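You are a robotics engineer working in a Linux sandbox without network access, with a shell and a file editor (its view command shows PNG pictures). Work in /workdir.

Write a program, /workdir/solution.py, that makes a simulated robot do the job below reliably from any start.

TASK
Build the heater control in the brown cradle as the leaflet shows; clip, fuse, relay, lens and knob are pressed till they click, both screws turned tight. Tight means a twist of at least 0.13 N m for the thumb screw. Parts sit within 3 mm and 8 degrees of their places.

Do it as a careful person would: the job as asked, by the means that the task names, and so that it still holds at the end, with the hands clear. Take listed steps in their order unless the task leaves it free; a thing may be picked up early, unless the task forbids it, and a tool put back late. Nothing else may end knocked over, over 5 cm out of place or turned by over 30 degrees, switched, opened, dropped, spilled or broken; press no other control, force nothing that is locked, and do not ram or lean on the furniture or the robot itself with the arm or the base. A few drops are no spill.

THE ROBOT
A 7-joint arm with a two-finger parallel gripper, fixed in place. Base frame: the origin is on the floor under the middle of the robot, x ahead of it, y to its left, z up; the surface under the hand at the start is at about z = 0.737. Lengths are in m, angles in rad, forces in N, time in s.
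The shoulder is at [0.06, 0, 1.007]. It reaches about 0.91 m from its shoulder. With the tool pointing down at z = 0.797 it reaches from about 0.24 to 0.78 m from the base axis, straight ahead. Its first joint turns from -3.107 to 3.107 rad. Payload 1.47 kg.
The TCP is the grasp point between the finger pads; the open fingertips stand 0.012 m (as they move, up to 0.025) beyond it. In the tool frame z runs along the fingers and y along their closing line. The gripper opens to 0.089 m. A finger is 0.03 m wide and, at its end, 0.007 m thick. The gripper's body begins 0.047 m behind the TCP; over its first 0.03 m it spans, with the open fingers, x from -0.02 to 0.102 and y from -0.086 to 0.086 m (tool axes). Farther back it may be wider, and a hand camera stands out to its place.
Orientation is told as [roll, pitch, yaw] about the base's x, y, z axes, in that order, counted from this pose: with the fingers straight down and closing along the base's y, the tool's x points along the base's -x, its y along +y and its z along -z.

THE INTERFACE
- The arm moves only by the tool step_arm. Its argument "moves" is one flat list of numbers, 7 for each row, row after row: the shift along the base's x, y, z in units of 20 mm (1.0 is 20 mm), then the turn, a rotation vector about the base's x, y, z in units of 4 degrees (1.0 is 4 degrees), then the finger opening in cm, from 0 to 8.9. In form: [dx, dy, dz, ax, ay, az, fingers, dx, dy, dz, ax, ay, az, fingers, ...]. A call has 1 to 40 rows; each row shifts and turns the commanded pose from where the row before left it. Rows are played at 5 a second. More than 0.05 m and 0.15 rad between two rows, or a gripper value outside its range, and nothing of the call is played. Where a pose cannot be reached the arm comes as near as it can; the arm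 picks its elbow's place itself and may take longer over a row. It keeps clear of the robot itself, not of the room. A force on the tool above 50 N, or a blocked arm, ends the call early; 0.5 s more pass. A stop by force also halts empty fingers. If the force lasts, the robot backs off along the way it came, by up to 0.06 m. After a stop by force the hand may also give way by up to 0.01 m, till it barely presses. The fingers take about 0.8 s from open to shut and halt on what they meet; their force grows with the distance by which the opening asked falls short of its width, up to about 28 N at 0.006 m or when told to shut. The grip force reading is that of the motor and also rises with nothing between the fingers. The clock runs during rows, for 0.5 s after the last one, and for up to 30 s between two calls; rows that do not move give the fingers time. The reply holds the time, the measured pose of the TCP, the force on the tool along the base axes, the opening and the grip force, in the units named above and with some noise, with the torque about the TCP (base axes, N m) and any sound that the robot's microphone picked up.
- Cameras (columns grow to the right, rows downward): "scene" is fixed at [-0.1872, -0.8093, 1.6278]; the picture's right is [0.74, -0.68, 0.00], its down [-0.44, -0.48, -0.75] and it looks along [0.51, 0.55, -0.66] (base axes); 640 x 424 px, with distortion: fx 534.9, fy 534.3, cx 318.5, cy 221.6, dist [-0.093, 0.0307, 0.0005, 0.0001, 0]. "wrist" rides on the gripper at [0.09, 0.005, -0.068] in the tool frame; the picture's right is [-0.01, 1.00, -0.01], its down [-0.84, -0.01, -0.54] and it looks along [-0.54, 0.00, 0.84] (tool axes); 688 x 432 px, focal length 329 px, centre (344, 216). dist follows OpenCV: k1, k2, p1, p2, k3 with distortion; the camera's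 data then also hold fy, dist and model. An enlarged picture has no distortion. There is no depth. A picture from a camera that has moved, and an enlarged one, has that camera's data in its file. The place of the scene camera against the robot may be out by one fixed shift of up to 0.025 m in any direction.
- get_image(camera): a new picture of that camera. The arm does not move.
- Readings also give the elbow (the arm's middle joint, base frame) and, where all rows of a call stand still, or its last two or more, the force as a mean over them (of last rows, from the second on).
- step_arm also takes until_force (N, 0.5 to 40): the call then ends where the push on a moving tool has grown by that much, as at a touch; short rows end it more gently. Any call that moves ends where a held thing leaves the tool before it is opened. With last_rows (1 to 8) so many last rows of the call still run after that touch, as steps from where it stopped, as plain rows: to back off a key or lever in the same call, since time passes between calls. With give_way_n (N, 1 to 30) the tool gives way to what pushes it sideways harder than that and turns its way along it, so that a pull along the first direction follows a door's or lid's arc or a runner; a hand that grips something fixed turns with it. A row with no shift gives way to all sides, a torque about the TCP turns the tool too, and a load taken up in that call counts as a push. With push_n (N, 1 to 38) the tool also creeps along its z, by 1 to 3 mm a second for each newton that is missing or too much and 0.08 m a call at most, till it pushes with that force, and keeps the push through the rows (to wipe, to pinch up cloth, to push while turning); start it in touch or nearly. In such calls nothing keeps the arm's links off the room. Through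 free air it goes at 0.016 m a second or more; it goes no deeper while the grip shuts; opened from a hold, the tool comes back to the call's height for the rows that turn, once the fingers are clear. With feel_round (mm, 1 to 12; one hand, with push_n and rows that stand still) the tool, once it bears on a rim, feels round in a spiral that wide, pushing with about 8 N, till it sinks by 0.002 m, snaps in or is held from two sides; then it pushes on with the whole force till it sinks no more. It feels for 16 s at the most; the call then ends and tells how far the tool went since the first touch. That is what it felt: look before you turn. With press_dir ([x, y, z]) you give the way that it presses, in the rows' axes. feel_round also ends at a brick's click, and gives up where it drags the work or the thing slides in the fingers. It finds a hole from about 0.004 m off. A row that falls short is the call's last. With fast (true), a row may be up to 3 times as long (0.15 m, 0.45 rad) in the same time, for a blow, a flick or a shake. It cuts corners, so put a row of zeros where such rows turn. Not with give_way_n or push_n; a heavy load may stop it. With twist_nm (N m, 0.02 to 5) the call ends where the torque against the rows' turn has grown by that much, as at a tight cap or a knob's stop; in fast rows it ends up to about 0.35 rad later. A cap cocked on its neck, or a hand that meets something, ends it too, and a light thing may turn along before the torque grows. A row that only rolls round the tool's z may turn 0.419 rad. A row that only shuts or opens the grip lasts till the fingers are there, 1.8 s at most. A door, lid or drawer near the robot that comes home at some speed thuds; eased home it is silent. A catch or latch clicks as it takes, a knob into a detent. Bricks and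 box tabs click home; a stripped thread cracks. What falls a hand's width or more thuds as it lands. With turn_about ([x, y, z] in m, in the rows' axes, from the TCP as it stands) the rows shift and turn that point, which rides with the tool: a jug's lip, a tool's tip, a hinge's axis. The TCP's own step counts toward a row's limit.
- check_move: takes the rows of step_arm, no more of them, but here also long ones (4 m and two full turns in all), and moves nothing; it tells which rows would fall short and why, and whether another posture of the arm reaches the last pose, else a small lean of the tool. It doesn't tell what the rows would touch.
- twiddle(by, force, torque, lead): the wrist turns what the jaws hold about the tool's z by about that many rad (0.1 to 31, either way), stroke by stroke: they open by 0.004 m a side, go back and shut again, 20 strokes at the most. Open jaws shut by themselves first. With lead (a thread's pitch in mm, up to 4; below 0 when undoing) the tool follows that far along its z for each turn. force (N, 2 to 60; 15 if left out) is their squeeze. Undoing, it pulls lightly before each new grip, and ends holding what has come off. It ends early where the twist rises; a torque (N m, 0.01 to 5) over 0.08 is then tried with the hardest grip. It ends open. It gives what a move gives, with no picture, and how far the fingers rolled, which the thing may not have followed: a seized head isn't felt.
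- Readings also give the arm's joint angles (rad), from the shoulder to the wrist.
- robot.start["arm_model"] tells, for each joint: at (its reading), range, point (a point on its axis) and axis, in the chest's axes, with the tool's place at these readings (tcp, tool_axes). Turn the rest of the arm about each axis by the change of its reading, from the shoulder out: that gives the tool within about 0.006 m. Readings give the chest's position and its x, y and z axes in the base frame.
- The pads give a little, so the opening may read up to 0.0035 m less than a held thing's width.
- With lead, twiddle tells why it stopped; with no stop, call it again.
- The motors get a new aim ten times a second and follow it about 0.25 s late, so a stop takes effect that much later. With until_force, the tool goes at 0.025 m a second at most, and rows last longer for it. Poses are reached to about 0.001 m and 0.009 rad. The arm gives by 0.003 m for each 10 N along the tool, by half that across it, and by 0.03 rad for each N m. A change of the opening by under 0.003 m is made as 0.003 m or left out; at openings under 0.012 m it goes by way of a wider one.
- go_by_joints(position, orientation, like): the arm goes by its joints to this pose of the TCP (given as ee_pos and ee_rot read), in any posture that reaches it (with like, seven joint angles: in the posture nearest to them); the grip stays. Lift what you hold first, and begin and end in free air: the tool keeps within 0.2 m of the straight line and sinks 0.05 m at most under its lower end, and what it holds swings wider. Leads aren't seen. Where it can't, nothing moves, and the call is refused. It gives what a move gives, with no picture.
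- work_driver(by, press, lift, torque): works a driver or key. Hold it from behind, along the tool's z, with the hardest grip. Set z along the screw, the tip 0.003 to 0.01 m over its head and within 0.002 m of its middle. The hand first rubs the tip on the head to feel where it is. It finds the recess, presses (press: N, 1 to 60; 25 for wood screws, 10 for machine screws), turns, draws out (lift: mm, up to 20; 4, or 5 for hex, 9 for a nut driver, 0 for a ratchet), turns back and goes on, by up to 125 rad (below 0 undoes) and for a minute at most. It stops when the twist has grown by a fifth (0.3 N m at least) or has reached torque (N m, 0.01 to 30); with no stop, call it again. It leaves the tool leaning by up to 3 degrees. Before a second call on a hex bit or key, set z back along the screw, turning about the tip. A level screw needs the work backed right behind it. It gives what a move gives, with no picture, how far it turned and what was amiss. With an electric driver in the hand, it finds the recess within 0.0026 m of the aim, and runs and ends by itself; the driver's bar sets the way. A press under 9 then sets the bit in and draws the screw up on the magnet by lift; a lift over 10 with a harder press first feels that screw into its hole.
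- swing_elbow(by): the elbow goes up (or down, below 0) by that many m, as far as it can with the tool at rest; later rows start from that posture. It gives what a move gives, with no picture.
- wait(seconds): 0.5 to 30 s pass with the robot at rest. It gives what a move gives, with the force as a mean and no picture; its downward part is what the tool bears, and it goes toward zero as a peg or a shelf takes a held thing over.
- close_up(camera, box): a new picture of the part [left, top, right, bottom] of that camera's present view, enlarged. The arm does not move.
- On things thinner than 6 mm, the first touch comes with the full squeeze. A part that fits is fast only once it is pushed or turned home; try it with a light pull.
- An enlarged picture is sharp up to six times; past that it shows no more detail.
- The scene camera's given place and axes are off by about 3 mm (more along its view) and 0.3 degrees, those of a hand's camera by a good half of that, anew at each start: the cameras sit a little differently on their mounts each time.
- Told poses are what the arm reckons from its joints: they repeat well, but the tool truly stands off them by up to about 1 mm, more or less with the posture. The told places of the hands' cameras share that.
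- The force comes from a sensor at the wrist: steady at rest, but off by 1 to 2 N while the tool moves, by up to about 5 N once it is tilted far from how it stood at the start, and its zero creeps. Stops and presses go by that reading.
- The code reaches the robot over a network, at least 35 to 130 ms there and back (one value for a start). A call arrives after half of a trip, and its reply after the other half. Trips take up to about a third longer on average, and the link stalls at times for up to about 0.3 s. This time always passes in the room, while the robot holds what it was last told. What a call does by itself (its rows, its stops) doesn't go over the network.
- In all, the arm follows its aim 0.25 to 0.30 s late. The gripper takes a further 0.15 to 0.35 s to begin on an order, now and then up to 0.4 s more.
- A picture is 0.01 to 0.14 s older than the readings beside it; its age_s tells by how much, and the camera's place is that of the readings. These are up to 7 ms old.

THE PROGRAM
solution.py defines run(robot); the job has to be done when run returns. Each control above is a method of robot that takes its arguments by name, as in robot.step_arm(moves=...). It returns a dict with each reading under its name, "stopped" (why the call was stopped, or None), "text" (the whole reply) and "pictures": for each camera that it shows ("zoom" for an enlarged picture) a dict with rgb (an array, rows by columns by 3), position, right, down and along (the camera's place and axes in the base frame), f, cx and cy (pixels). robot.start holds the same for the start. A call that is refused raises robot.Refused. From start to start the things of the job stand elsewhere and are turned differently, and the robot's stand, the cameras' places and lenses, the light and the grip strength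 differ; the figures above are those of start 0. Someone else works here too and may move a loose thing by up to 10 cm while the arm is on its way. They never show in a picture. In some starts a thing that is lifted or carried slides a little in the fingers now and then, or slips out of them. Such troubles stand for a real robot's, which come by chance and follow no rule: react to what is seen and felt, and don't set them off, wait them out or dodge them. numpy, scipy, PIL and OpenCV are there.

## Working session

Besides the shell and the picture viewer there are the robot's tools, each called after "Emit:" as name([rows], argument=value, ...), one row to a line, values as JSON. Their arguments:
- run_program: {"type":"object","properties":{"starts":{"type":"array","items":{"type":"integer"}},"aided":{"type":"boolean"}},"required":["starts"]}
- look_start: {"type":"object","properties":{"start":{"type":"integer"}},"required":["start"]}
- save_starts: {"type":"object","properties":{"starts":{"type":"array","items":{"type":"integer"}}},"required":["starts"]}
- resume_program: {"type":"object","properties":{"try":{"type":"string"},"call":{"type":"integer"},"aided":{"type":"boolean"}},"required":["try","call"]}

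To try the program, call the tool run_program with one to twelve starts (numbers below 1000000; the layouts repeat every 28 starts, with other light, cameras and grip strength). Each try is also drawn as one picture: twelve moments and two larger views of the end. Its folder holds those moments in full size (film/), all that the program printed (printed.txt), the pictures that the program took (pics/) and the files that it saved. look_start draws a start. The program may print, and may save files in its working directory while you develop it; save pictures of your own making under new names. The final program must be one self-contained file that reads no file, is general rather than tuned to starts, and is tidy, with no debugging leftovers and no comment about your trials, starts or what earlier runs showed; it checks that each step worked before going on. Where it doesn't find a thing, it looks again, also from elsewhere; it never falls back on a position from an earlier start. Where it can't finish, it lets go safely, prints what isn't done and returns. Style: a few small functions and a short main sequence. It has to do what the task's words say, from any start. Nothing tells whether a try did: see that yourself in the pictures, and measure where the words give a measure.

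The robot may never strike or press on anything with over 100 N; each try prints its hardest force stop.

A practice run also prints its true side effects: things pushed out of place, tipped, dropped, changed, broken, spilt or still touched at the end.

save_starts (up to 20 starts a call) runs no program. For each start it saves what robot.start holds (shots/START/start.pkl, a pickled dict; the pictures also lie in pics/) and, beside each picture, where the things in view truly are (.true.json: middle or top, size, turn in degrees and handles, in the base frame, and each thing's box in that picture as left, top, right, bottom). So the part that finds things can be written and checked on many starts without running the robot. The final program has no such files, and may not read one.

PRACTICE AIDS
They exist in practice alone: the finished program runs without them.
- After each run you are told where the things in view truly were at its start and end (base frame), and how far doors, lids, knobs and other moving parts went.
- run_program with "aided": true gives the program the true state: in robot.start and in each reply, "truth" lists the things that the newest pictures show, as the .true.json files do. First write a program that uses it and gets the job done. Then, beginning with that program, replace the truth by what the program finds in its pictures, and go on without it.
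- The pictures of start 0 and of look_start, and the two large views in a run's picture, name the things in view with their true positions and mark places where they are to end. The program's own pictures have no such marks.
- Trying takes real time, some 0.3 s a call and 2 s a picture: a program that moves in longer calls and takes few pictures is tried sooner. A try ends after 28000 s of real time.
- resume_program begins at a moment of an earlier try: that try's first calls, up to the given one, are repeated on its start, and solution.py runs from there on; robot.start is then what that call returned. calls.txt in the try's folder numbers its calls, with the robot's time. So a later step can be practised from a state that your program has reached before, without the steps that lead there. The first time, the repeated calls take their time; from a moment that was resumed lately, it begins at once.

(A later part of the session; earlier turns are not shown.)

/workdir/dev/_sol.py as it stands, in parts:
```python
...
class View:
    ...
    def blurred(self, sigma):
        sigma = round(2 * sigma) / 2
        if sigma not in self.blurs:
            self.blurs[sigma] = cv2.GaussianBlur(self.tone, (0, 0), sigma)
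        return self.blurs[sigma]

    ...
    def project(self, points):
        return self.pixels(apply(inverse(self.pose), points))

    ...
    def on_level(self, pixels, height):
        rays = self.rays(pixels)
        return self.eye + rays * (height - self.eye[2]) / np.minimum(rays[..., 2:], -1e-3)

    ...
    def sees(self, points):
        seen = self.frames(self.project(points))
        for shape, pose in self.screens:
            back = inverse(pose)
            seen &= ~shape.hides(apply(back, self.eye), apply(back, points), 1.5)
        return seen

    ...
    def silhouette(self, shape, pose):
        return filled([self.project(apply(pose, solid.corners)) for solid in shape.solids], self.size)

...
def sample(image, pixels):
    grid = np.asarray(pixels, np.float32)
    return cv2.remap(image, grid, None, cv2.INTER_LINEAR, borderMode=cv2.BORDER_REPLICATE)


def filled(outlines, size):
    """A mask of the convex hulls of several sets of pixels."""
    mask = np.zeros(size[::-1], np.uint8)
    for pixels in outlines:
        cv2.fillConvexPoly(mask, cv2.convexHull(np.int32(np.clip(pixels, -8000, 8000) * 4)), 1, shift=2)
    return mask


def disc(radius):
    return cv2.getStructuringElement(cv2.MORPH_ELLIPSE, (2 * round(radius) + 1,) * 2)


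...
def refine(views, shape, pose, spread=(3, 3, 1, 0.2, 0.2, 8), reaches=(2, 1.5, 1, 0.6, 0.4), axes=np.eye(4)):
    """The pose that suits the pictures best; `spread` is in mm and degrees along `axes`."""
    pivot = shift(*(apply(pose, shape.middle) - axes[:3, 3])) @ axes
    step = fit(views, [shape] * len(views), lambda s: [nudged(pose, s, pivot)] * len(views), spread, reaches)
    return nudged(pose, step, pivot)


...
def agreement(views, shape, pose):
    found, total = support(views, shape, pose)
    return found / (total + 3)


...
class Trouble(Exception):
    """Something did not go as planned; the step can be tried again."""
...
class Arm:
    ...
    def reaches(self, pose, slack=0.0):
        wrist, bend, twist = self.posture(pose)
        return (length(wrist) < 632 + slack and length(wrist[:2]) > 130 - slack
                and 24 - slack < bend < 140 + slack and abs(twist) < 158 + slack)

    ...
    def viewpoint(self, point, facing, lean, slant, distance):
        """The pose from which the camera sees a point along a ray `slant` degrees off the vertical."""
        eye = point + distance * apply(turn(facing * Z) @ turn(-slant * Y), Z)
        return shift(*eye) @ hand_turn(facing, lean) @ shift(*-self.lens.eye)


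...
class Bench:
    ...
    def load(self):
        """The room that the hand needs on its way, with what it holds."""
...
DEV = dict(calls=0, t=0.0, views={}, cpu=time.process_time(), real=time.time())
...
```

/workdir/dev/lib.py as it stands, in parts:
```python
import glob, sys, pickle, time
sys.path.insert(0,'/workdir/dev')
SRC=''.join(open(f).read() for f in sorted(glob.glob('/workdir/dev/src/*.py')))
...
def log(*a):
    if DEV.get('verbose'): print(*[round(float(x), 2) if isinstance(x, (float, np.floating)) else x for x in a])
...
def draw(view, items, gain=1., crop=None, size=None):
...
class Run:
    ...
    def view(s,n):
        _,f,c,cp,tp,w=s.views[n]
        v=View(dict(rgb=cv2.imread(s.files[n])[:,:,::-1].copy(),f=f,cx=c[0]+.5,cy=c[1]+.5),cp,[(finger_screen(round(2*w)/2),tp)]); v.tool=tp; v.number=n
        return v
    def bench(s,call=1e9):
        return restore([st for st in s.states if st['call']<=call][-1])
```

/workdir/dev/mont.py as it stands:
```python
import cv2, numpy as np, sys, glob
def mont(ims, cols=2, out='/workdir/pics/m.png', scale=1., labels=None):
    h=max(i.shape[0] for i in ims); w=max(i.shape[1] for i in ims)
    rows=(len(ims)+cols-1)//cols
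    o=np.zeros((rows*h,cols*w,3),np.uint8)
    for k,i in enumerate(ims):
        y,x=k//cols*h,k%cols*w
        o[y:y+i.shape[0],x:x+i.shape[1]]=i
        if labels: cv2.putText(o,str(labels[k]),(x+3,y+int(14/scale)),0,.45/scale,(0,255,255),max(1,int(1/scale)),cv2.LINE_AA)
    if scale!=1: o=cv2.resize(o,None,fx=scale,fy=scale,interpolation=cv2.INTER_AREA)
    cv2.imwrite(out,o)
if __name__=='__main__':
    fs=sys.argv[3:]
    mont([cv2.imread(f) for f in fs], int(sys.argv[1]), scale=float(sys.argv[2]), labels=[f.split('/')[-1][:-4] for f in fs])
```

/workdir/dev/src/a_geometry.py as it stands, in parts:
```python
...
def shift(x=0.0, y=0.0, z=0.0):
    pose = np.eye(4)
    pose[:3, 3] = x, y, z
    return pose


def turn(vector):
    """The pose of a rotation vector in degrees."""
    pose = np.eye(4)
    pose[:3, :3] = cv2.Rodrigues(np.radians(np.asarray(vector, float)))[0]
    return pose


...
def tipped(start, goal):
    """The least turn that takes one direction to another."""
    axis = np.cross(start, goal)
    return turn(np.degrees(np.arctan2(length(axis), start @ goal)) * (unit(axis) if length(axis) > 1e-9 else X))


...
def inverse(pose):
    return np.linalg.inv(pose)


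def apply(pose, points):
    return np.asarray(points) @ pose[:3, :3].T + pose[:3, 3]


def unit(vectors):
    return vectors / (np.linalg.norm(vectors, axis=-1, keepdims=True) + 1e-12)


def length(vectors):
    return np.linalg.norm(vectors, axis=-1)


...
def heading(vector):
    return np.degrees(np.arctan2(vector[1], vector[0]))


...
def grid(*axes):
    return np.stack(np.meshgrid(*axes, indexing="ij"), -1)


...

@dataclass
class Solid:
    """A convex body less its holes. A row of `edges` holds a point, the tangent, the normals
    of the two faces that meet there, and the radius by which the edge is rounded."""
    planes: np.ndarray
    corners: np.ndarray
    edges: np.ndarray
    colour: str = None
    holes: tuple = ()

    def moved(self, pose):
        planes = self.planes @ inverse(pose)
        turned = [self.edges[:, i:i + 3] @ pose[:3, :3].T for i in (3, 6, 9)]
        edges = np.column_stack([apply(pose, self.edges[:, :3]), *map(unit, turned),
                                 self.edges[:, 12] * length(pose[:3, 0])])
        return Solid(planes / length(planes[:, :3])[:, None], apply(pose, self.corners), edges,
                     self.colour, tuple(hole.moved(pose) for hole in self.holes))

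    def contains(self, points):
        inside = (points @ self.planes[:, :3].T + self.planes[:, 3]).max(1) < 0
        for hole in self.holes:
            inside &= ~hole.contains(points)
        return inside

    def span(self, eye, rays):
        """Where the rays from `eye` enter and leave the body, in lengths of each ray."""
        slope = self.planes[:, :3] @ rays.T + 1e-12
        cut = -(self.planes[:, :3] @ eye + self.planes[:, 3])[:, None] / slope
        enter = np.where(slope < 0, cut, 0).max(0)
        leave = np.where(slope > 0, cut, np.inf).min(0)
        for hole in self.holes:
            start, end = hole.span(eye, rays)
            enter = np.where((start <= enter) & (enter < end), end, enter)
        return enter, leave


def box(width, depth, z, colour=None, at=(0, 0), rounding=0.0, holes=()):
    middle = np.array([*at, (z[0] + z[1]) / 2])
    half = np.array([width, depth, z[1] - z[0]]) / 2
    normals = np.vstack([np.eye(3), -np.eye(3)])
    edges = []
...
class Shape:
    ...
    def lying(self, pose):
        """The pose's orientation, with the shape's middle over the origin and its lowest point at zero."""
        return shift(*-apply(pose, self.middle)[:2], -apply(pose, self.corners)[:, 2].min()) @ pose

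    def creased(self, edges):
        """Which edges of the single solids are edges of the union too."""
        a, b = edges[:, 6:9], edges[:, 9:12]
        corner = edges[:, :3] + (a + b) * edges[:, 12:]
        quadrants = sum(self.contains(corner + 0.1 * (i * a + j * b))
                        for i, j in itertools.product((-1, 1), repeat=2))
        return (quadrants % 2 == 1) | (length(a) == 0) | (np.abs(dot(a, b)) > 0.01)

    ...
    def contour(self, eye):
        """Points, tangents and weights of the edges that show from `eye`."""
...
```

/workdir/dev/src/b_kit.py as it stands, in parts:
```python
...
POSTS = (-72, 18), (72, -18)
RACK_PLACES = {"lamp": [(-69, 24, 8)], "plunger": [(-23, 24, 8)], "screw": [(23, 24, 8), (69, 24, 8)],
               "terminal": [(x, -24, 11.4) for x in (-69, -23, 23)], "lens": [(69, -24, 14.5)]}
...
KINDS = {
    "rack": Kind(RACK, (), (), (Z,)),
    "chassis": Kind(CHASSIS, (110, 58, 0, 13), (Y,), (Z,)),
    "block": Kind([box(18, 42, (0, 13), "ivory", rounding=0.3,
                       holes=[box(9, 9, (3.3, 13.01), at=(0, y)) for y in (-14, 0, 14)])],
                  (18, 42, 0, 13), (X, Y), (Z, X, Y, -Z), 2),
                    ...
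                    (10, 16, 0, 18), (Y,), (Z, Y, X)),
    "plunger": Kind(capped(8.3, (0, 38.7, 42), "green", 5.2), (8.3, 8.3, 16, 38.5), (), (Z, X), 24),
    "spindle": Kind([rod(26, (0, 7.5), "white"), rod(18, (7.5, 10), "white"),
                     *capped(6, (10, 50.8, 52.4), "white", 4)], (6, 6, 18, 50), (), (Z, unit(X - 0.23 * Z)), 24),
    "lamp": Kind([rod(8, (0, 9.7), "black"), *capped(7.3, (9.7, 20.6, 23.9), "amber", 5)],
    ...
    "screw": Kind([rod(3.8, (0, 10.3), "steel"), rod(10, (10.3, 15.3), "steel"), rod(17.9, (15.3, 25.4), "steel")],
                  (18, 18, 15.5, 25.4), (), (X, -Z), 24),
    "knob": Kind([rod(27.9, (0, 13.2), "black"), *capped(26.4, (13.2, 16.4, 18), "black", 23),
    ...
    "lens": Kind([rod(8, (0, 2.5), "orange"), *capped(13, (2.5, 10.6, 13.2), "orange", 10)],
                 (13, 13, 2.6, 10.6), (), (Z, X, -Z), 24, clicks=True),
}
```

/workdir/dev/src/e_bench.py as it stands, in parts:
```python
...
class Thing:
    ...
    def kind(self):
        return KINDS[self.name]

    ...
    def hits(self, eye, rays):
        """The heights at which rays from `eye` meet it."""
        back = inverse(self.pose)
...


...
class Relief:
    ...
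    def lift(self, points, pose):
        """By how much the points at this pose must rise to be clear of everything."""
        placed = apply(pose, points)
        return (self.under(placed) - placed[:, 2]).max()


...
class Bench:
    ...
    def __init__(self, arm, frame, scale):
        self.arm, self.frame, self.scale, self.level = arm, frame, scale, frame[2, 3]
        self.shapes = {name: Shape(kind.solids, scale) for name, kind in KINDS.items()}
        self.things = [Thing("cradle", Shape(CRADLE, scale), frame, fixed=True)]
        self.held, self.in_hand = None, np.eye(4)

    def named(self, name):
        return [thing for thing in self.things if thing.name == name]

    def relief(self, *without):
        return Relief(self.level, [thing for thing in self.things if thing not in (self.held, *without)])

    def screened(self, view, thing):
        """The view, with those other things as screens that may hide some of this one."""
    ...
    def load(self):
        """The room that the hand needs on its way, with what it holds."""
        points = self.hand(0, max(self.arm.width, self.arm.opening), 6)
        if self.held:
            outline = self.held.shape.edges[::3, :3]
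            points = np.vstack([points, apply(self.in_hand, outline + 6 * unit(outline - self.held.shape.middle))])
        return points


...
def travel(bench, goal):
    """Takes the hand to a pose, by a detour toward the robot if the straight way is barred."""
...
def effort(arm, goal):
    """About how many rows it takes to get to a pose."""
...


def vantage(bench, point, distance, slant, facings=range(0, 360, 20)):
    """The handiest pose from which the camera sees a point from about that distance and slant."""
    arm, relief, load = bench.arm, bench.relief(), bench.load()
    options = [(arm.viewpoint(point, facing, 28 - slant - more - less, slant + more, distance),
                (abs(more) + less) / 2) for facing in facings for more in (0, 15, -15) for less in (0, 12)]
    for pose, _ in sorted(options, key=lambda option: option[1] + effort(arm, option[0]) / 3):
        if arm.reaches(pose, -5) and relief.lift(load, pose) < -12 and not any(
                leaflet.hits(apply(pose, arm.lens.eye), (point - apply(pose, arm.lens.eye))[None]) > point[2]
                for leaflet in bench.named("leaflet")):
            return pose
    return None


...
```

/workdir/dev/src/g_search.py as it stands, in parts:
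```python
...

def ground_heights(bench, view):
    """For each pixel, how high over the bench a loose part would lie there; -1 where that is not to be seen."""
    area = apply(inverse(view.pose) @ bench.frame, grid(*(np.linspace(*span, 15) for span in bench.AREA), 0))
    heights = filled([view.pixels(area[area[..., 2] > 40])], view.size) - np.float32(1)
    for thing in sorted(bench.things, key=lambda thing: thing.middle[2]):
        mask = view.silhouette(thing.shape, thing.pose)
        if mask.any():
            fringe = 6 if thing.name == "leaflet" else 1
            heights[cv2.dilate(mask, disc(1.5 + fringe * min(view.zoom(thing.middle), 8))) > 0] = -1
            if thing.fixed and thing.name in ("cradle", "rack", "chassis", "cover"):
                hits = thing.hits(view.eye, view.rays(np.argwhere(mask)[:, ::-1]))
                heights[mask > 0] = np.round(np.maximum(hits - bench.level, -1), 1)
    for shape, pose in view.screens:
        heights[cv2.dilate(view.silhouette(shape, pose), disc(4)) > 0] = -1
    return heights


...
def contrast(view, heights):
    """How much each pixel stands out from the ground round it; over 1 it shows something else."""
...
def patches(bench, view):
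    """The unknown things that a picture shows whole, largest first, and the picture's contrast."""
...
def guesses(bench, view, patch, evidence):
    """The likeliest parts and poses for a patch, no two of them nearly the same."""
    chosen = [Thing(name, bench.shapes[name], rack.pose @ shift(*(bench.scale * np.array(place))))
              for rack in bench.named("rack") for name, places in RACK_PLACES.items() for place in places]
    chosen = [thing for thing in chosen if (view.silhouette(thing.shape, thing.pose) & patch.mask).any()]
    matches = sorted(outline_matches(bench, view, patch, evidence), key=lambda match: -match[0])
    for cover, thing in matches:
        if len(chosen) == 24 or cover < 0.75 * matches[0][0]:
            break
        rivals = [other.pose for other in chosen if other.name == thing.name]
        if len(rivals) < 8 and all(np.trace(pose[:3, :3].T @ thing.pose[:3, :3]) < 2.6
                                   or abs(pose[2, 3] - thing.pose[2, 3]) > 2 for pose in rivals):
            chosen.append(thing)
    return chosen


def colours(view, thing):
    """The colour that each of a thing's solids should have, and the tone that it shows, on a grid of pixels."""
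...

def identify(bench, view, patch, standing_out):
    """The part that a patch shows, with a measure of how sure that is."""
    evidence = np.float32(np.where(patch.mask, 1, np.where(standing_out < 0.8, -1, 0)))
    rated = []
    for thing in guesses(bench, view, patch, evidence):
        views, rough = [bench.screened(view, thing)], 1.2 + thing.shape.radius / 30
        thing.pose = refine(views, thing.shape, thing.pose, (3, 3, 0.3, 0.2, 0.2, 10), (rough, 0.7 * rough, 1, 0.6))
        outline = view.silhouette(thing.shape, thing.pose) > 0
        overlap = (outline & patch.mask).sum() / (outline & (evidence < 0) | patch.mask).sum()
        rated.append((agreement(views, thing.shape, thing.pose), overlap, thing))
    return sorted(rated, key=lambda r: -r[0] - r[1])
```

View /workdir/pics/m.png

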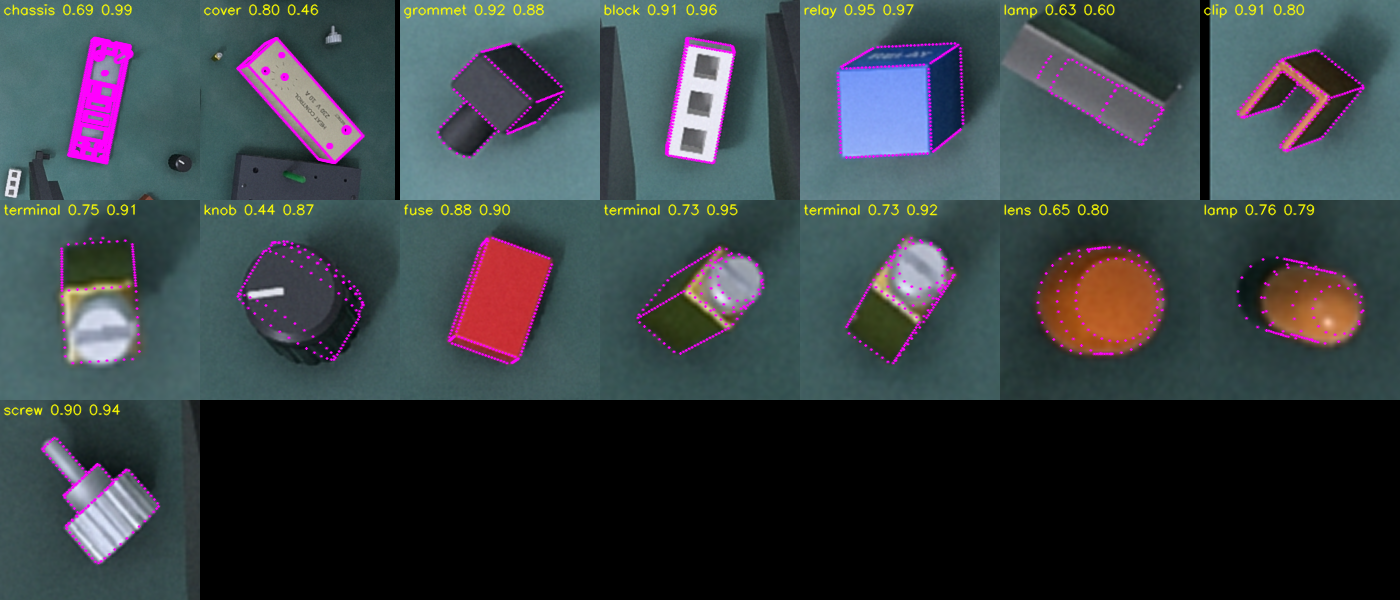

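```bash
cd /workdir && python3 - <<'E'
p='/workdir/dev/src/g_search.py'; s=open(p).read()
s=s.replace('''        if len(chosen) == 24 or cover < 0.75 * matches[0][0]:
            break
        rivals = [other.pose for other in chosen if other.name == thing.name]
        if len(rivals) < 8 and all(np.trace(pose[:3, :3].T @ thing.pose[:3, :3]) < 2.6
                                   or abs(pose[2, 3] - thing.pose[2, 3]) > 2 for pose in rivals):
            chosen.append(thing)
''','''        rivals = [other.pose for other in chosen if other.name == thing.name and np.allclose(other.pose[2], thing.pose[2])]
        if cover > 0.6 * matches[0][0] and len(rivals) < 4 \\
                and all(np.trace(pose[:3, :3].T @ thing.pose[:3, :3]) < 2.8 for pose in rivals):
            chosen.append(thing)
''')
s=s.replace('''def identify(bench''','''def explained(view, thing, energy):
    """The share of the edges' energy that lies on a thing's contour."""
    _, pixels, normals, _ = view.contour(thing.shape, thing.pose)
    zoom, near = view.zoom(thing.middle), np.zeros(energy.shape, np.uint8)
    along = normals @ [[0, 1], [-1, 0]] * 1.4 * zoom
    cv2.polylines(near, np.int32(4 * np.stack([pixels - along, pixels + along], 1)), False, 1, round(2 + zoom / 2), shift=2)
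    return energy[near > 0].sum() / (energy.sum() + 1e-9)


def identify(bench''')
s=s.replace('''    rated = []
''','''    energy = np.square(np.gradient(view.blurred(1.0), axis=(0, 1))).sum((0, 3))
    energy, rated = energy ** 2 / (energy ** 2 + 0.05 ** 4) * cv2.dilate(np.uint8(patch.mask), disc(2)), []
''').replace("rated.append((agreement(views, thing.shape, thing.pose), overlap, thing))","rated.append((agreement(views, thing.shape, thing.pose), overlap, explained(views[0], thing, energy), thing))").replace("-r[0] - r[1]","-sum(r[:-1])")
open(p,'w').write(s)
E
cat > /tmp/w.py <<'E'
import sys; sys.path.insert(0,'/workdir/dev')
from lib import *
out=[];ims=[];labs=[]
for s in map(int,sys.argv[1:]):
    r=Run(f'014_start{s}'); b=r.bench(); ns=[n for n in r.views if n>r.states[0]['call']]; t0=time.time()
    for big in (1,1,0):
      for k,n in enumerate(ns):
        if (k%5==0)!=big: continue
        v=r.view(n); ps,c=patches(b,v)
        for p in ps:
            if (p.area>5000)!=big: continue
            t=time.time(); R=identify(b,v,p,c)
            if not R: continue
            *sc,th=R[0]; sc=np.array(sc); alt=[x for x in R if x[-1].name!=th.name or x[-1].pose[2,:3]@th.pose[2,:3]<.9][:1]
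            gap=sc.sum()-sum(alt[0][:-1]) if alt else 1
            if gap<.15 or sc[0]<.6:
                print(s,n,f'{p.area:.0f} {time.time()-t:.1f}s',th.name,th.pose[2,:3].round(),sc,[(x[-1].name,x[-1].pose[2,2].round(),np.array(x[:-1])) for x in alt])
                ims.append(draw(v,[(th.shape,th.pose)],crop=1.6,size=200)); labs.append(f'{s} {n} {th.name}')
            if sc[0]>.45: th.fixed=th.name=='rack'; b.things.append(th); out.append((s,th.name,gap,sc,*colours(v,th),np.median(v.tone[c<.8],0)))
    print(round(time.time()-t0),sorted(t.name+('' if t.pose[2,2]>.9 else '_' if t.pose[2,2]>-.5 else '!') for t in b.things[2:]))
mont(ims,7,labels=labs)
pickle.dump(out,open('/tmp/col.pkl','wb'))
E
python3 /tmp/w.py 3 4 6 7 12 | sed 's/np.float64//g; s/array//g'
```

```text
3 45 133 0.6s terminal [ 0. -0.  1.] [0.75 0.93 0.84] [('terminal', (-1.0), ([0.89, 0.93, 0.69]))]
3 46 243 0.9s capacitor [-0. -0.  1.] [0.89 0.85 0.81] [('capacitor', (-0.0), ([0.79, 0.87, 0.79]))]
14 ['capacitor', 'clip_', 'cover', 'cut-out', 'grommet', 'grommet', 'lamp', 'lens_', 'screw_', 'screw_', 'spindle', 'terminal', 'terminal']
4 43 32572 0.7s cover [-0. -0.  1.] [0.8  0.46 0.31] [('rack', (1.0), ([0.71, 0.51, 0.29]))]
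4 44 123 0.5s terminal [-0. -0.  1.] [0.73 0.91 0.85] [('terminal', (-1.0), ([0.75, 0.91, 0.7 ]))]
4 47 163 0.5s terminal [ 0. -0.  1.] [0.73 0.95 0.93] [('terminal', (-1.0), ([0.71, 0.95, 0.8 ]))]
4 47 143 0.5s terminal [ 0. -0.  1.] [0.73 0.92 0.88] [('terminal', (-1.0), ([0.73, 0.92, 0.73]))]
4 50 88 0.5s terminal [ 0. -0.  1.] [0.57 0.87 0.95] [('plunger', (1.0), ([0.61, 0.81, 0.95]))]
4 52 205 0.7s lens [-0. -0.  1.] [0.65 0.8  0.89] [('lens', (0.0), ([0.5 , 0.87, 0.88]))]
16 ['block', 'chassis', 'clip_', 'cover', 'cut-out', 'fuse_', 'grommet', 'knob', 'lamp', 'lens', 'rack', 'relay_', 'screw_', 'terminal', 'terminal', 'terminal', 'terminal']
6 36 647 1.2s spindle [ 0. -0.  1.] [0.55 0.95 0.95] [('knob', (1.0), ([0.32, 0.86, 0.71]))]
6 38 277 0.9s capacitor [-0. -0.  1.] [0.92 0.82 0.86] [('capacitor', (0.0), ([0.83, 0.84, 0.86]))]
6 44 217 0.7s lens [0. 0. 1.] [0.64 0.82 0.79] [('lens', (-1.0), ([0.48, 0.83, 0.82]))]
6 44 142 0.5s terminal [-0. -0.  1.] [0.78 0.95 0.92] [('terminal', (-1.0), ([0.84, 0.93, 0.8 ]))]
6 49 119 0.5s terminal [-0. -0.  1.] [0.76 0.92 0.9 ] [('terminal', (-1.0), ([0.87, 0.91, 0.76]))]
6 49 102 0.5s terminal [-0. -0.  1.] [0.74 0.92 0.98] [('terminal', (-1.0), ([0.78, 0.91, 0.83]))]
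14 ['block', 'capacitor', 'chassis', 'clip_', 'cut-out', 'grommet', 'knob', 'lamp', 'lens', 'screw_', 'screw_', 'spindle', 'terminal', 'terminal', 'terminal']
7 35 13153 0.4s chassis [-0. -0.  1.] [0.47 0.94 0.72] [('cover', (1.0), ([0.3 , 0.86, 0.13]))]
7 36 599 1.0s spindle [0. 0. 1.] [0.57 0.98 0.92] [('knob', (1.0), ([0.39, 0.86, 0.8 ]))]
7 37 276 0.8s capacitor [-0.  0.  1.] [0.75 0.85 0.82] [('capacitor', (-0.0), ([0.72, 0.86, 0.8 ]))]
7 42 36 0.5s terminal [-0. -0.  1.] [0.72 0.94 0.98] [('terminal', (-1.0), ([0.86, 0.93, 0.83]))]
7 43 21 0.5s capacitor [-0.  0.  1.] [0.62 0.88 0.96] [('lamp', (-0.0), ([0.65, 0.86, 0.95]))]
18 ['block', 'capacitor', 'capacitor', 'chassis', 'clip_', 'grommet', 'grommet', 'knob', 'lamp', 'lamp_', 'rack', 'relay_', 'screw_', 'screw_', 'spindle', 'terminal', 'terminal', 'terminal']
12 43 257 0.9s capacitor [-0.  0.  1.] [0.93 0.9  0.83] [('capacitor', (-0.0), ([0.8 , 0.89, 0.83]))]
12 44 181 0.7s lens [ 0. -0.  1.] [0.75 0.86 0.84] [('lens', (-1.0), ([0.61, 0.86, 0.88]))]
12 44 141 0.5s terminal [-0. -0.  1.] [0.8  0.93 0.94] [('terminal', (-1.0), ([0.83, 0.92, 0.81]))]
12 ['block', 'capacitor', 'chassis', 'cut-out', 'grommet', 'knob', 'lamp', 'lens', 'relay_', 'screw_', 'terminal', 'terminal']
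```

View /workdir/pics/m.png

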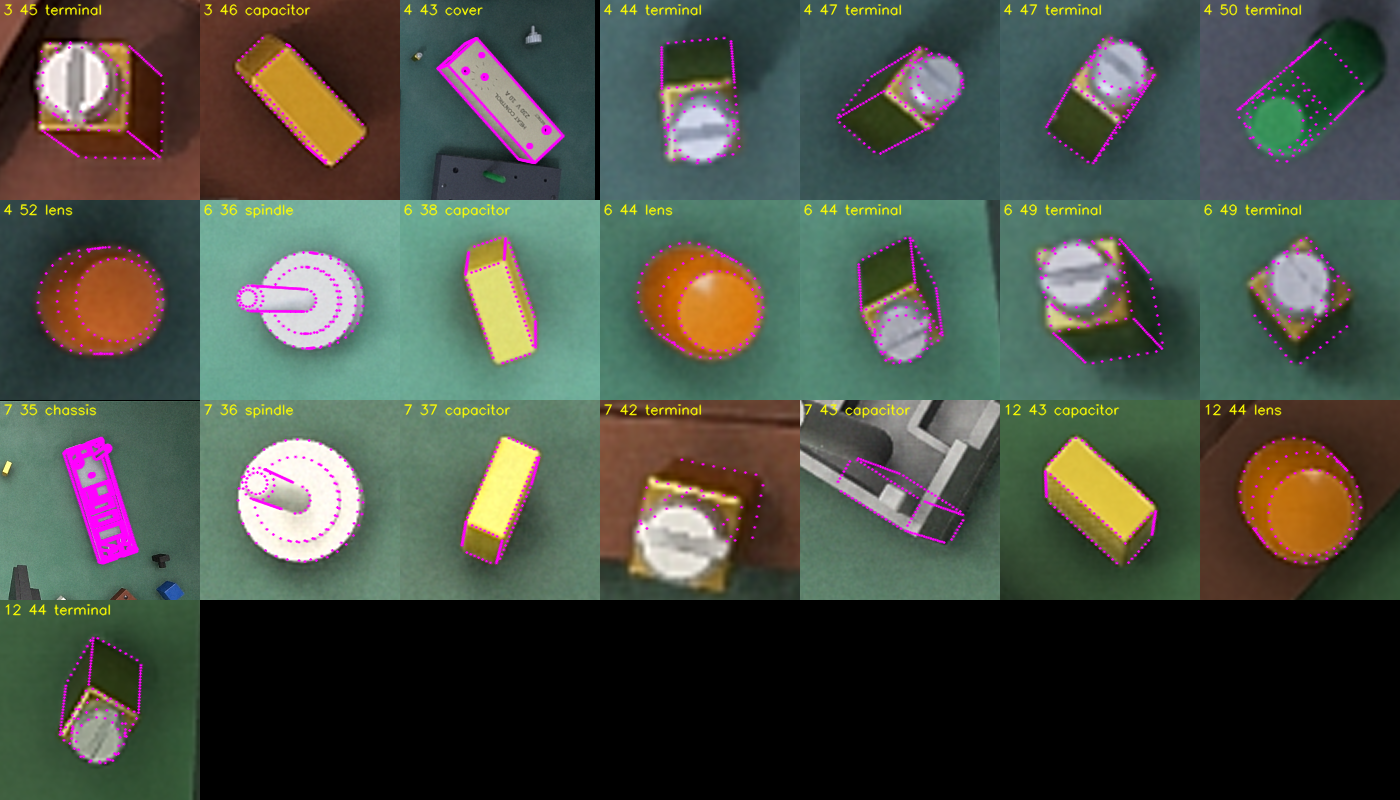

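```bash
cd /workdir && cat > /tmp/c.py <<'E'
import pickle,numpy as np,collections
np.set_printoptions(precision=2,suppress=True,linewidth=200)
D=collections.defaultdict(list)
for s,name,gap,sc,names,tones,g in pickle.load(open('/tmp/col.pkl','rb')):
    if (s,name) in((7,'lamp'),(7,'capacitor')) or (name=='terminal' and sc[0]<.6): continue
    for c in set(names):
        t=tones[names==c]
        if len(t)>5: D[str(c),name].append(np.c_[t[:,0]-t[:,1],t[:,1]-t[:,2],t.mean(1)-g.mean()])
for k in sorted(D):
    a=np.vstack(D[k]); m=np.array([np.median(x,0) for x in D[k]])
    print(k,len(m),'p10',np.percentile(a,10,0),'p90',np.percentile(a,90,0),'med',m.min(0),m.max(0))
E
python3 /tmp/c.py
```

```text
('amber', 'lamp') 4 p10 [ 0.16  0.3  -0.33] p90 [0.48 0.58 0.43] med [ 0.28  0.42 -0.23] [0.48 0.51 0.34]
('black', 'grommet') 7 p10 [-0.12 -0.07 -0.98] p90 [ 0.04  0.1  -0.25] med [-0.05 -0.07 -0.72] [ 0.04  0.07 -0.45]
('black', 'knob') 4 p10 [-0.22 -0.09 -0.87] p90 [ 0.02  0.11 -0.2 ] med [-0.06 -0.08 -0.53] [ 0.01  0.07 -0.22]
('black', 'lamp') 4 p10 [-0.29  0.07 -1.04] p90 [ 0.15  0.3  -0.25] med [-0.24  0.09 -0.89] [ 0.13  0.28 -0.26]
('blue', 'relay') 3 p10 [-0.47 -0.43 -0.62] p90 [-0.08 -0.2   0.45] med [-0.46 -0.41  0.1 ] [-0.1  -0.26  0.42]
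('brass', 'terminal') 13 p10 [-0.22  0.24 -0.68] p90 [0.23 0.72 0.09] med [-0.21  0.31 -0.65] [ 0.48  0.68 -0.35]
('copper', 'clip') 4 p10 [-0.06  0.16 -1.01] p90 [0.41 0.47 0.12] med [ 0.13  0.21 -0.64] [ 0.2   0.42 -0.38]
('cream', 'cover') 2 p10 [-0.    0.08  0.33] p90 [0.02 0.14 0.75] med [0.   0.09 0.45] [0.02 0.12 0.74]
('grey', 'chassis') 4 p10 [-0.06 -0.11 -0.18] p90 [-0.01 -0.    0.4 ] med [-0.06 -0.11  0.11] [-0.01 -0.01  0.23]
('iron', 'cut-out') 4 p10 [-0.19 -0.03 -0.42] p90 [0.06 0.16 0.24] med [-0.01 -0.03 -0.07] [0.06 0.13 0.17]
('ivory', 'block') 4 p10 [-0.06 -0.04 -0.04] p90 [0.02 0.14 0.69] med [-0.04 -0.04  0.31] [0.01 0.1  0.61]
('orange', 'lens') 4 p10 [ 0.35  0.42 -0.27] p90 [0.65 1.26 0.21] med [ 0.45  0.6  -0.18] [0.64 1.14 0.12]
('red', 'fuse') 1 p10 [ 0.69 -0.08 -0.07] p90 [ 1.13 -0.02  0.04] med [ 1.11 -0.06  0.02] [ 1.11 -0.06  0.02]
('slate', 'rack') 2 p10 [-0.08 -0.13 -0.38] p90 [-0.02 -0.06 -0.07] med [-0.05 -0.12 -0.29] [-0.02 -0.07 -0.12]
('steel', 'screw') 8 p10 [-0.09 -0.05  0.06] p90 [0.03 0.1  0.8 ] med [-0.06 -0.07  0.44] [0.03 0.1  0.72]
('steel', 'terminal') 13 p10 [-0.06 -0.06  0.09] p90 [0.06 0.24 0.7 ] med [-0.05 -0.06  0.26] [0.06 0.13 0.59]
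('white', 'knob') 4 p10 [-0.06 -0.09 -0.28] p90 [0.02 0.09 0.76] med [-0.06 -0.09 -0.26] [0.02 0.09 0.71]
('white', 'spindle') 3 p10 [-0.02 -0.01  0.2 ] p90 [0.05 0.08 0.8 ] med [-0.01 -0.01  0.35] [0.03 0.05 0.59]
('yellow', 'capacitor') 3 p10 [ 0.    0.53 -0.11] p90 [0.27 0.99 0.48] med [0.01 0.56 0.2 ] [0.27 0.93 0.44]
```

```bash
cd /workdir && python3 - <<'E'
p='/workdir/dev/src/b_kit.py'; s=open(p).read()
s=s.replace(", 24)",", 24)").replace("(Z, X), 24)","(Z, X), 18)").replace("0.23 * Z)), 24)","0.23 * Z)), 18)").replace("(X, -Z), 24)","(X, -Z), 18)").replace("-Z), 24, clicks","-Z), 18, clicks")
s+='''
# The least and the most of red over green, green over blue, and lightness over the ground's, as logarithms.
COLOURS = {
    "black": ((-0.3, -0.2, -3), (0.2, 0.3, -0.05)), "slate": ((-0.2, -0.25, -0.9), (0.12, 0.12, 0.2)),
    "iron": ((-0.3, -0.2, -0.8), (0.2, 0.3, 0.6)), "grey": ((-0.2, -0.22, -0.6), (0.14, 0.14, 0.9)),
    "cream": ((-0.12, -0.02, -0.1), (0.18, 0.4, 3)), "blue": ((-1.2, -1.2, -3), (0.02, -0.13, 3)),
    "red": ((0.45, -0.3, -3), (2, 0.35, 3)), "orange": ((0.2, 0.35, -0.7), (1, 2, 3)),
    "amber": ((0.08, 0.2, -0.7), (0.7, 1.1, 3)), "copper": ((-0.15, 0.1, -3), (0.8, 0.8, 0.8)),
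    "brass": ((-0.35, 0.18, -3), (0.65, 1, 0.9)), "yellow": ((-0.14, 0.35, -0.4), (0.35, 2, 3)),
    "green": ((-2, 0, -3), (-0.25, 1, 3)),
    **dict.fromkeys(("steel", "white", "ivory"), ((-0.16, -0.2, -0.2), (0.18, 0.28, 3))),
}


@dataclass
class Seat:
    name: str
    place: tuple            # in the chassis's frame
    hosts: tuple = ("chassis",)
    yaw: float = 0.0


STEPS = [
    Seat("chassis", (0, 0, 0), ("cradle",)),
    Seat("block", (-53, 0, 4)),
    *[Seat("terminal", (-53, y, 7.3), ("chassis", "block")) for y in (14, 0, -14)],
    Seat("cut-out", (-6, 0, 4)),
    Seat("clip", (-6, 0, 9), ("chassis", "cut-out")),
    Seat("capacitor", (17, 16, 4)), Seat("relay", (17, -9, 4)), Seat("fuse", (-28, 0, 4)),
    Seat("grommet", (-86, 0, 4), yaw=180), Seat("grommet", (86, 0, 4)),
    Seat("plunger", (-72, -16, 4)), Seat("spindle", (46, 0, 4)), Seat("lamp", (71, 15, 4)),
    Seat("cover", (0, 0, 13)),
    *[Seat("screw", (*post, 29.7), ("cover",)) for post in POSTS],
    Seat("knob", (46, 0, 41.5), ("cover", "spindle")), Seat("lens", (71, 15, 37.5), ("cover",)),
]
'''
open(p,'w').write(s)

p='/workdir/dev/src/e_bench.py'; s=open(p).read()
a=s.index('def vantage')
s=s[:a]+'''def vantage(bench, point, distance, slant, facings=range(0, 360, 20)):
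    """The handiest pose from which the camera sees a point from about that distance and slant, or None."""
    arm, relief, load = bench.arm, bench.relief(), bench.load()
    options = [(arm.viewpoint(point, facing, lean, slant + more, distance), abs(more) / 3 + abs(lean + slant + more - 28) / 3)
               for facing in facings for more in (0, 14, -14) for lean in (28 - slant - more, 14 - slant - more)]
    for pose, _ in sorted(options, key=lambda option: option[1] + effort(arm, option[0]) / 3):
        eye = apply(pose, arm.lens.eye)
        if arm.reaches(pose, -5) and relief.lift(load, pose) < -12 \\
                and bench.named("leaflet")[0].hits(eye, (point - eye)[None])[0] < point[2]:
            return pose
    return None
'''
s=s.replace('''        self.held, self.in_hand = None, np.eye(4)
''','''        self.held, self.in_hand = None, np.eye(4)
        self.last_seen = {}
''')
s=s.replace('''    def relief(self, *without):''','''    def loose(self, name=None):
        return [thing for thing in self.things if not thing.fixed and name in (None, thing.name)]

    def forget(self, thing):
        self.things.remove(thing)
        self.last_seen[thing.name] = np.array([*thing.middle[:2], self.level])

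    def seat_pose(self, seat):
        return self.frame @ shift(*(self.scale * (seat.place + 6 * Z))) @ turn(seat.yaw * Z)

    def rack_poses(self, name):
        return [rack.pose @ shift(*(self.scale * np.array(place)))
                for rack in self.named("rack") for place in RACK_PLACES.get(name, ())]

    def relief(self, *without):''')
s=s.replace('''        if self.held:
            outline = self.held.shape.edges[::3, :3]
            points = np.vstack([points, apply(self.in_hand, outline + 6 * unit(outline - self.held.shape.middle))])
        return points
''','''        return np.vstack([points, apply(self.in_hand, self.held.shape.hull(5))]) if self.held else points
''')
open(p,'w').write(s)

p='/workdir/dev/src/a_geometry.py'; s=open(p).read()
s=s.replace('''    def creased(self, edges):''','''    def hull(self, margin):
        """Points on its edges, and the same points spread outward by a margin in x and y."""
        points = self.edges[:, :3] + (self.edges[:, 6:9] + self.edges[:, 9:12]) * self.edges[:, 12:]
        growth = 2 * margin / (self.high - self.low) * (1, 1, 0)
        return np.vstack([points + share * growth * (points - self.middle) for share in (0.3, 1)])

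    def creased(self, edges):''')
open(p,'w').write(s)

p='/workdir/dev/src/g_search.py'; s=open(p).read()
a=s.index('@dataclass')
s=s[:a]+'''@dataclass
class Patch:
    """Pixels that show something unknown."""
    mask: np.ndarray
    plain: np.ndarray   # the pixels of the same picture that show bare ground
    places: list        # where it would lie on each of the levels round it
    area: float
    radius: float


def patches(bench, view):
    """The unknown things that a picture shows, largest first; small ones only if they show whole."""
    heights = ground_heights(bench, view)
    standing_out = contrast(view, heights)
    mask = cv2.morphologyEx(np.uint8(standing_out > 1), cv2.MORPH_OPEN, disc(1))
    gap = disc(2 + 2 * view.focal / (view.eye[2] - bench.level))
    count, labels = cv2.connectedComponents(cv2.morphologyEx(mask, cv2.MORPH_CLOSE, gap) & ~(standing_out < 0.6))
    border = cv2.dilate(np.pad(view.silhouette(*view.screens[0])[1:-1, 1:-1], 1, constant_values=1), disc(6))
    found = []
    for label in range(1, count):
        inside = labels == label
        pixels = np.argwhere(inside)[:, ::-1]
        zoom = view.zoom(view.on_level(pixels.mean(0), bench.level))
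        area, radius = len(pixels) / zoom ** 2, length(pixels - pixels.mean(0)).max() / zoom
        if area > (7000 if border[inside].any() else 18) and zoom > 0.6:
            around = heights[(cv2.dilate(np.uint8(inside), gap) > 0) & (standing_out >= 0)]
            levels, shares = np.unique(around, return_counts=True)
            places = [view.on_level(pixels.mean(0), bench.level + levels[i]) for i in np.argsort(-shares)[:3]]
            found.append(Patch(inside, standing_out < 0.8, places, area, radius))
    return sorted(found, key=lambda patch: -patch.area)


def outline_matches(bench, view, patch):
    """For each kind of part, way of lying and turn: how well its silhouette covers the patch, and where."""
    zoom, middle, half, play = view.zoom(patch.places[0]), view.project(patch.places[0]), 40, 18
    ratio = 24 / (zoom * max(patch.radius, 12))
    evidence = cv2.GaussianBlur(np.float32(np.where(patch.mask, 1, -1 * patch.plain)), (0, 0), 0.4 / ratio)
    window = sample(evidence, middle + grid(*[range(-half - play, half + play)] * 2)[..., ::-1] / ratio) - 0.1
    for place, (name, shape) in itertools.product(patch.places, bench.shapes.items()):
        for up in KINDS[name].ups if 0.25 * patch.radius < shape.radius < 1.5 * patch.radius + 14 else ():
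            rest = shape.lying(tipped(up, Z))
            foot = [*view.on_level(middle, place[2] + apply(rest, shape.middle)[2])[:2], place[2]]
            for yaw in range(0, 360 // (KINDS[name].alike if abs(up[2]) == 1 else 1), 4 if shape.radius > 50 else 15):
                pose = shift(*foot) @ turn(yaw * Z) @ rest
                local = inverse(view.pose) @ pose
                stencil = filled([(view.pixels(apply(local, solid.corners)) - middle) * ratio + half
                                  for solid in shape.solids], (2 * half, 2 * half))
                _, cover, _, at = cv2.minMaxLoc(cv2.matchTemplate(window, np.float32(stencil), cv2.TM_CCORR))
                way = view.on_level(middle + (np.array(at) - play) / ratio, place[2]) - place
                yield cover / (stencil.sum() + patch.area * (zoom * ratio) ** 2), Thing(name, shape, shift(*way) @ pose)


def colour_match(view, thing, ground):
    """How much of a thing shows in the colours that it should have, from 0 to 1."""
    pixels = np.argwhere(view.silhouette(thing.shape, thing.pose))[:, ::-1]
    pixels, back = pixels[::1 + len(pixels) // 200], inverse(thing.pose)
    rays = view.rays(pixels)
    depths = thing.shape.depths(apply(back, view.eye), rays @ back[:3, :3].T)
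    seen = np.isfinite(depths.min(0)) & view.sees(view.eye + rays * np.minimum(depths.min(0), 1e4)[:, None])
    solids = depths.argmin(0)[seen]
    if not len(solids):
        return 0.0
    red, green, blue = view.blurred(1.0)[pixels[seen, 1], pixels[seen, 0]].T
    shown = np.column_stack([red - green, green - blue, (red + green + blue) / 3 - ground])
    limits = np.array([COLOURS[solid.colour] for solid in thing.shape.solids])[solids]
    excess = np.maximum(limits[:, 0] - shown, shown - limits[:, 1]).max(1)
    return np.average(np.clip(1 - excess / 0.15, 0, 1), weights=np.bincount(solids)[solids] ** -0.4)


def guesses(bench, view, patch, ground):
    """The likeliest parts and poses for a patch, no two of them nearly the same."""
    chosen = [Thing(name, bench.shapes[name], pose) for name in RACK_PLACES for pose in bench.rack_poses(name)]
    chosen = [thing for thing in chosen if (view.silhouette(thing.shape, thing.pose) & patch.mask).any()]
    matches, relief, tried = sorted(outline_matches(bench, view, patch), key=lambda match: -match[0]), bench.relief(), {}
    for cover, thing in matches:
        turns = tried.setdefault((thing.name, *thing.pose[2].round(2)), [])
        if cover > 0.5 * matches[0][0] and len(turns) < 4 and all(np.sum(old * thing.pose[:3, :3]) < 2.8 for old in turns):
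            turns.append(thing.pose[:3, :3])
            if abs(relief.lift(thing.shape.hull(-3), thing.pose) + 1) < 4 and colour_match(view, thing, ground) > 0.4:
                chosen.append(thing)
    return chosen


def explained(view, thing, energy):
    """The share of the edges' energy that lies on a thing's contour."""
    _, pixels, normals, _ = view.contour(thing.shape, thing.pose)
    zoom, near = view.zoom(thing.middle), np.zeros(energy.shape, np.uint8)
    along = normals @ [[0, 1], [-1, 0]] * 1.4 * zoom
    cv2.polylines(near, np.int32(4 * np.stack([pixels - along, pixels + along], 1)), False, 1, round(2 + zoom / 2), shift=2)
    return energy[near > 0].sum() / (energy.sum() + 1e-9)


def identify(bench, view, patch):
    """The part that a patch shows, or None."""
    ground = np.median(view.tone[patch.plain][::7].mean(1))
    energy = np.square(np.gradient(view.blurred(1.0), axis=(0, 1))).sum((0, 3)) ** 2
    energy, rated = energy / (energy + 0.05 ** 4) * cv2.dilate(np.uint8(patch.mask), disc(2)), [(0.48, None)]
    for thing in guesses(bench, view, patch, ground):
        clear, rough = bench.screened(view, thing), 1.2 + thing.shape.radius / 30
        thing.pose = refine([clear], thing.shape, thing.pose, (3, 3, 0.3, 0.2, 0.2, 10), (rough, 0.7 * rough, 1, 0.6))
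        outline = view.silhouette(thing.shape, thing.pose) > 0
        overlap = (outline & patch.mask).sum() / np.maximum(patch.mask, outline * (0.3 + 0.7 * patch.plain)).sum()
        edges = agreement([clear], thing.shape, thing.pose)
        usual = thing.pose[2, :3] @ thing.kind.ups[0] > 0.9
        if edges > 0.35 and overlap > 0.2:
            score = (edges + overlap + explained(clear, thing, energy)) / 3 * colour_match(clear, thing, ground)
            rated.append((score + 0.03 * usual, thing))
            thing.note = np.array([score, edges, overlap, colour_match(clear, thing, ground)])  #DEV
    log('identify', view.number, round(patch.area), *[f'{t.name} {t.pose[2, :3].round()} {t.pose[2, 3] - bench.level:.0f} {t.note}' for _, t in sorted(rated, key=lambda r: -r[0])[:2] if t])  #DEV
    return max(rated, key=lambda entry: entry[0])[1]


def enter(bench, thing):
    """Lists a newly seen thing; if that makes one too many of its kind, the nearest has moved here."""
    others = bench.named(thing.name)
    thing.fixed = thing.name == "rack"
    if thing.fixed:
        thing.pose = shift(*thing.pose[:2, 3], bench.level) @ turn(heading(thing.pose[:3, 0]) * Z)
    if len(others) >= max(1, sum(seat.name == thing.name for seat in STEPS)):
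        if not bench.loose(thing.name):
            return
        bench.forget(min(bench.loose(thing.name), key=lambda other: length(other.middle - thing.middle)))
    bench.things.append(thing)


def inspect(bench):
    """Brings the list of things up to date with what the camera sees from here."""
    wide, tried = bench.arm.view(), []
    plain = contrast(wide, ground_heights(bench, wide, bench.loose())) < 0.8
    for thing in bench.loose():
        outline = wide.silhouette(thing.shape, thing.pose) > 0
        if wide.sees(thing.corners).all() and plain[outline].mean() > (0.75 if thing.shape.radius < 50 else 0.2):
            log('gone', thing.name, wide.number)  #DEV
            bench.forget(thing)
    for _ in range(30):
        fresh = [patch for patch in patches(bench, wide) if all(length(patch.places[0] - old) > 3 for old in tried)]
        if not fresh or len(bench.things) == len(STEPS) + 3:
            return
        tried.append(fresh[0].places[0])
        view = bench.arm.view(tried[-1], fresh[0].radius + 25)
        for patch in patches(bench, view):
            thing = identify(bench, view, patch)
            if thing:
                enter(bench, thing)


def survey(bench, found, first=()):
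    """Looks over the bench, again and from other places if need be, till found() holds."""
    round_trip = [(-340, 230), (-340, -40), (0, -20), (340, -40), (340, 230)]
    closer = [(x, y) for y in (150, -120) for x in np.sign(y) * np.linspace(400, -400, 5)] + [(-330, 330), (330, 330)]
    places = [(point, 230, 0) for point in first]
    places += [(apply(bench.frame, (*place, 0)), distance, slant)
               for distance, slant, tour in ((340, 0, round_trip), (260, 0, closer), (260, 30, closer)) for place in tour]
    for place in places:
        pose = None if found() else vantage(bench, *place)
        if pose is not None:
            bench.arm.opening = 20.0
            travel(bench, pose)
            inspect(bench)


def examine(bench, thing):
    """Looks at a loose part from near by; returns the picture if the part is still there."""
    arm = bench.arm
    pose = vantage(bench, thing.middle, 170 + thing.shape.radius, 14)
    if pose is None:
        raise Trouble(f"the {thing.name} is out of sight")
    travel(bench, pose)
    view = arm.view(thing.middle, thing.shape.radius + 22)
    bench.forget(thing)
    for patch in patches(bench, view):
        seen = identify(bench, view, patch)
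        if seen and seen.name == thing.name and length(seen.middle - thing.middle) < 3 and thing not in bench.things:
            thing.read &= agreement([view], thing.shape, refine([view], thing.shape, thing.pose)) > 0.5
            thing.pose = refine([view], thing.shape, thing.pose) if thing.read else seen.pose
            bench.things.append(thing)
        elif seen:
            enter(bench, seen)
    if thing not in bench.things:
        raise Trouble(f"the {thing.name} is not where it was")
    return view


def busyness(view, thing, normal):
    """How much the middle of one face of a box varies in the picture; 0 if that face does not show."""
    half = (thing.shape.high - thing.shape.low) / 2
    spans = [[way * reach] if way else np.arange(1.8 - reach, reach - 1.8, 0.3) for way, reach in zip(normal, half)]
    points = apply(thing.pose, thing.shape.middle + grid(*spans).squeeze())
    if unit(view.eye - points[0, 0]) @ thing.pose[:3, :3] @ normal < 0.15:
        return 0.0
    tone = sample(view.blurred(1.0), view.project(points))
    return length(tone - cv2.GaussianBlur(tone, (0, 0), 6)).mean()


def read_marks(bench, thing):
    """Tells the faces of a plain box apart by their marks; False if the camera cannot get round it."""
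    diagonal = heading(max(thing.pose[:3, :3].T, key=lambda axis: length(axis[:2]))) + 45
    poses = [vantage(bench, thing.middle, 170, 36, diagonal + quarter + np.array([0, -12, 12]))
             for quarter in (0, 90, 180, 270)]
    pairs = [(a, b) for a, b in zip(poses, poses[2:] + poses[:2]) if a is not None and b is not None]
    if not pairs:
        return False
    views = []
    for pose in min(pairs, key=lambda pair: effort(bench.arm, pair[0])):
        travel(bench, pose)
        views.append(bench.screened(bench.arm.view(thing.middle, thing.shape.radius + 4), thing))
    thing.pose = refine(views, thing.shape, thing.pose)
    if min(agreement([view], thing.shape, thing.pose) for view in views) < 0.4:
        raise Trouble(f"the {thing.name} has moved")
    size, middle = thing.shape.high - thing.shape.low, shift(*thing.shape.middle)
    turns = [turn(vector).round() for vector in Rotation.create_group("O").as_rotvec(degrees=True)]
    log('marks', thing.name, views[0].number, *[f'{n}: {100 * max(busyness(view, thing, n) for view in views):.1f}' for n in (X, -X, Y, -Y, Z, -Z)])  #DEV
    best = max((other for other in turns if np.allclose(np.abs(apply(other, size)), size)),
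               key=lambda other: sum(max(busyness(view, thing, apply(other, mark)) for view in views)
                                     for mark in thing.kind.marks))
    thing.pose, thing.read = thing.pose @ middle @ best @ inverse(middle), True
    return True
'''
s=s.replace("def ground_heights(bench, view):","def ground_heights(bench, view, without=()):").replace("for thing in sorted(bench.things, key","for thing in sorted(set(bench.things) - set(without), key")
open(p,'w').write(s)
E
cat > /tmp/w.py <<'E'
import sys; sys.path.insert(0,'/workdir/dev')
from lib import *
V=pickle.load(open('runs/007_start0/views.pkl','rb'))
ims=[cv2.convertScaleAbs(V[k][0]['rgb'][:,100:590,::-1],alpha=1.6) for k in V if 'cut' in k[0]]
mont(ims,3)
E
python3 /tmp/w.py
```

```text
(no output)
```

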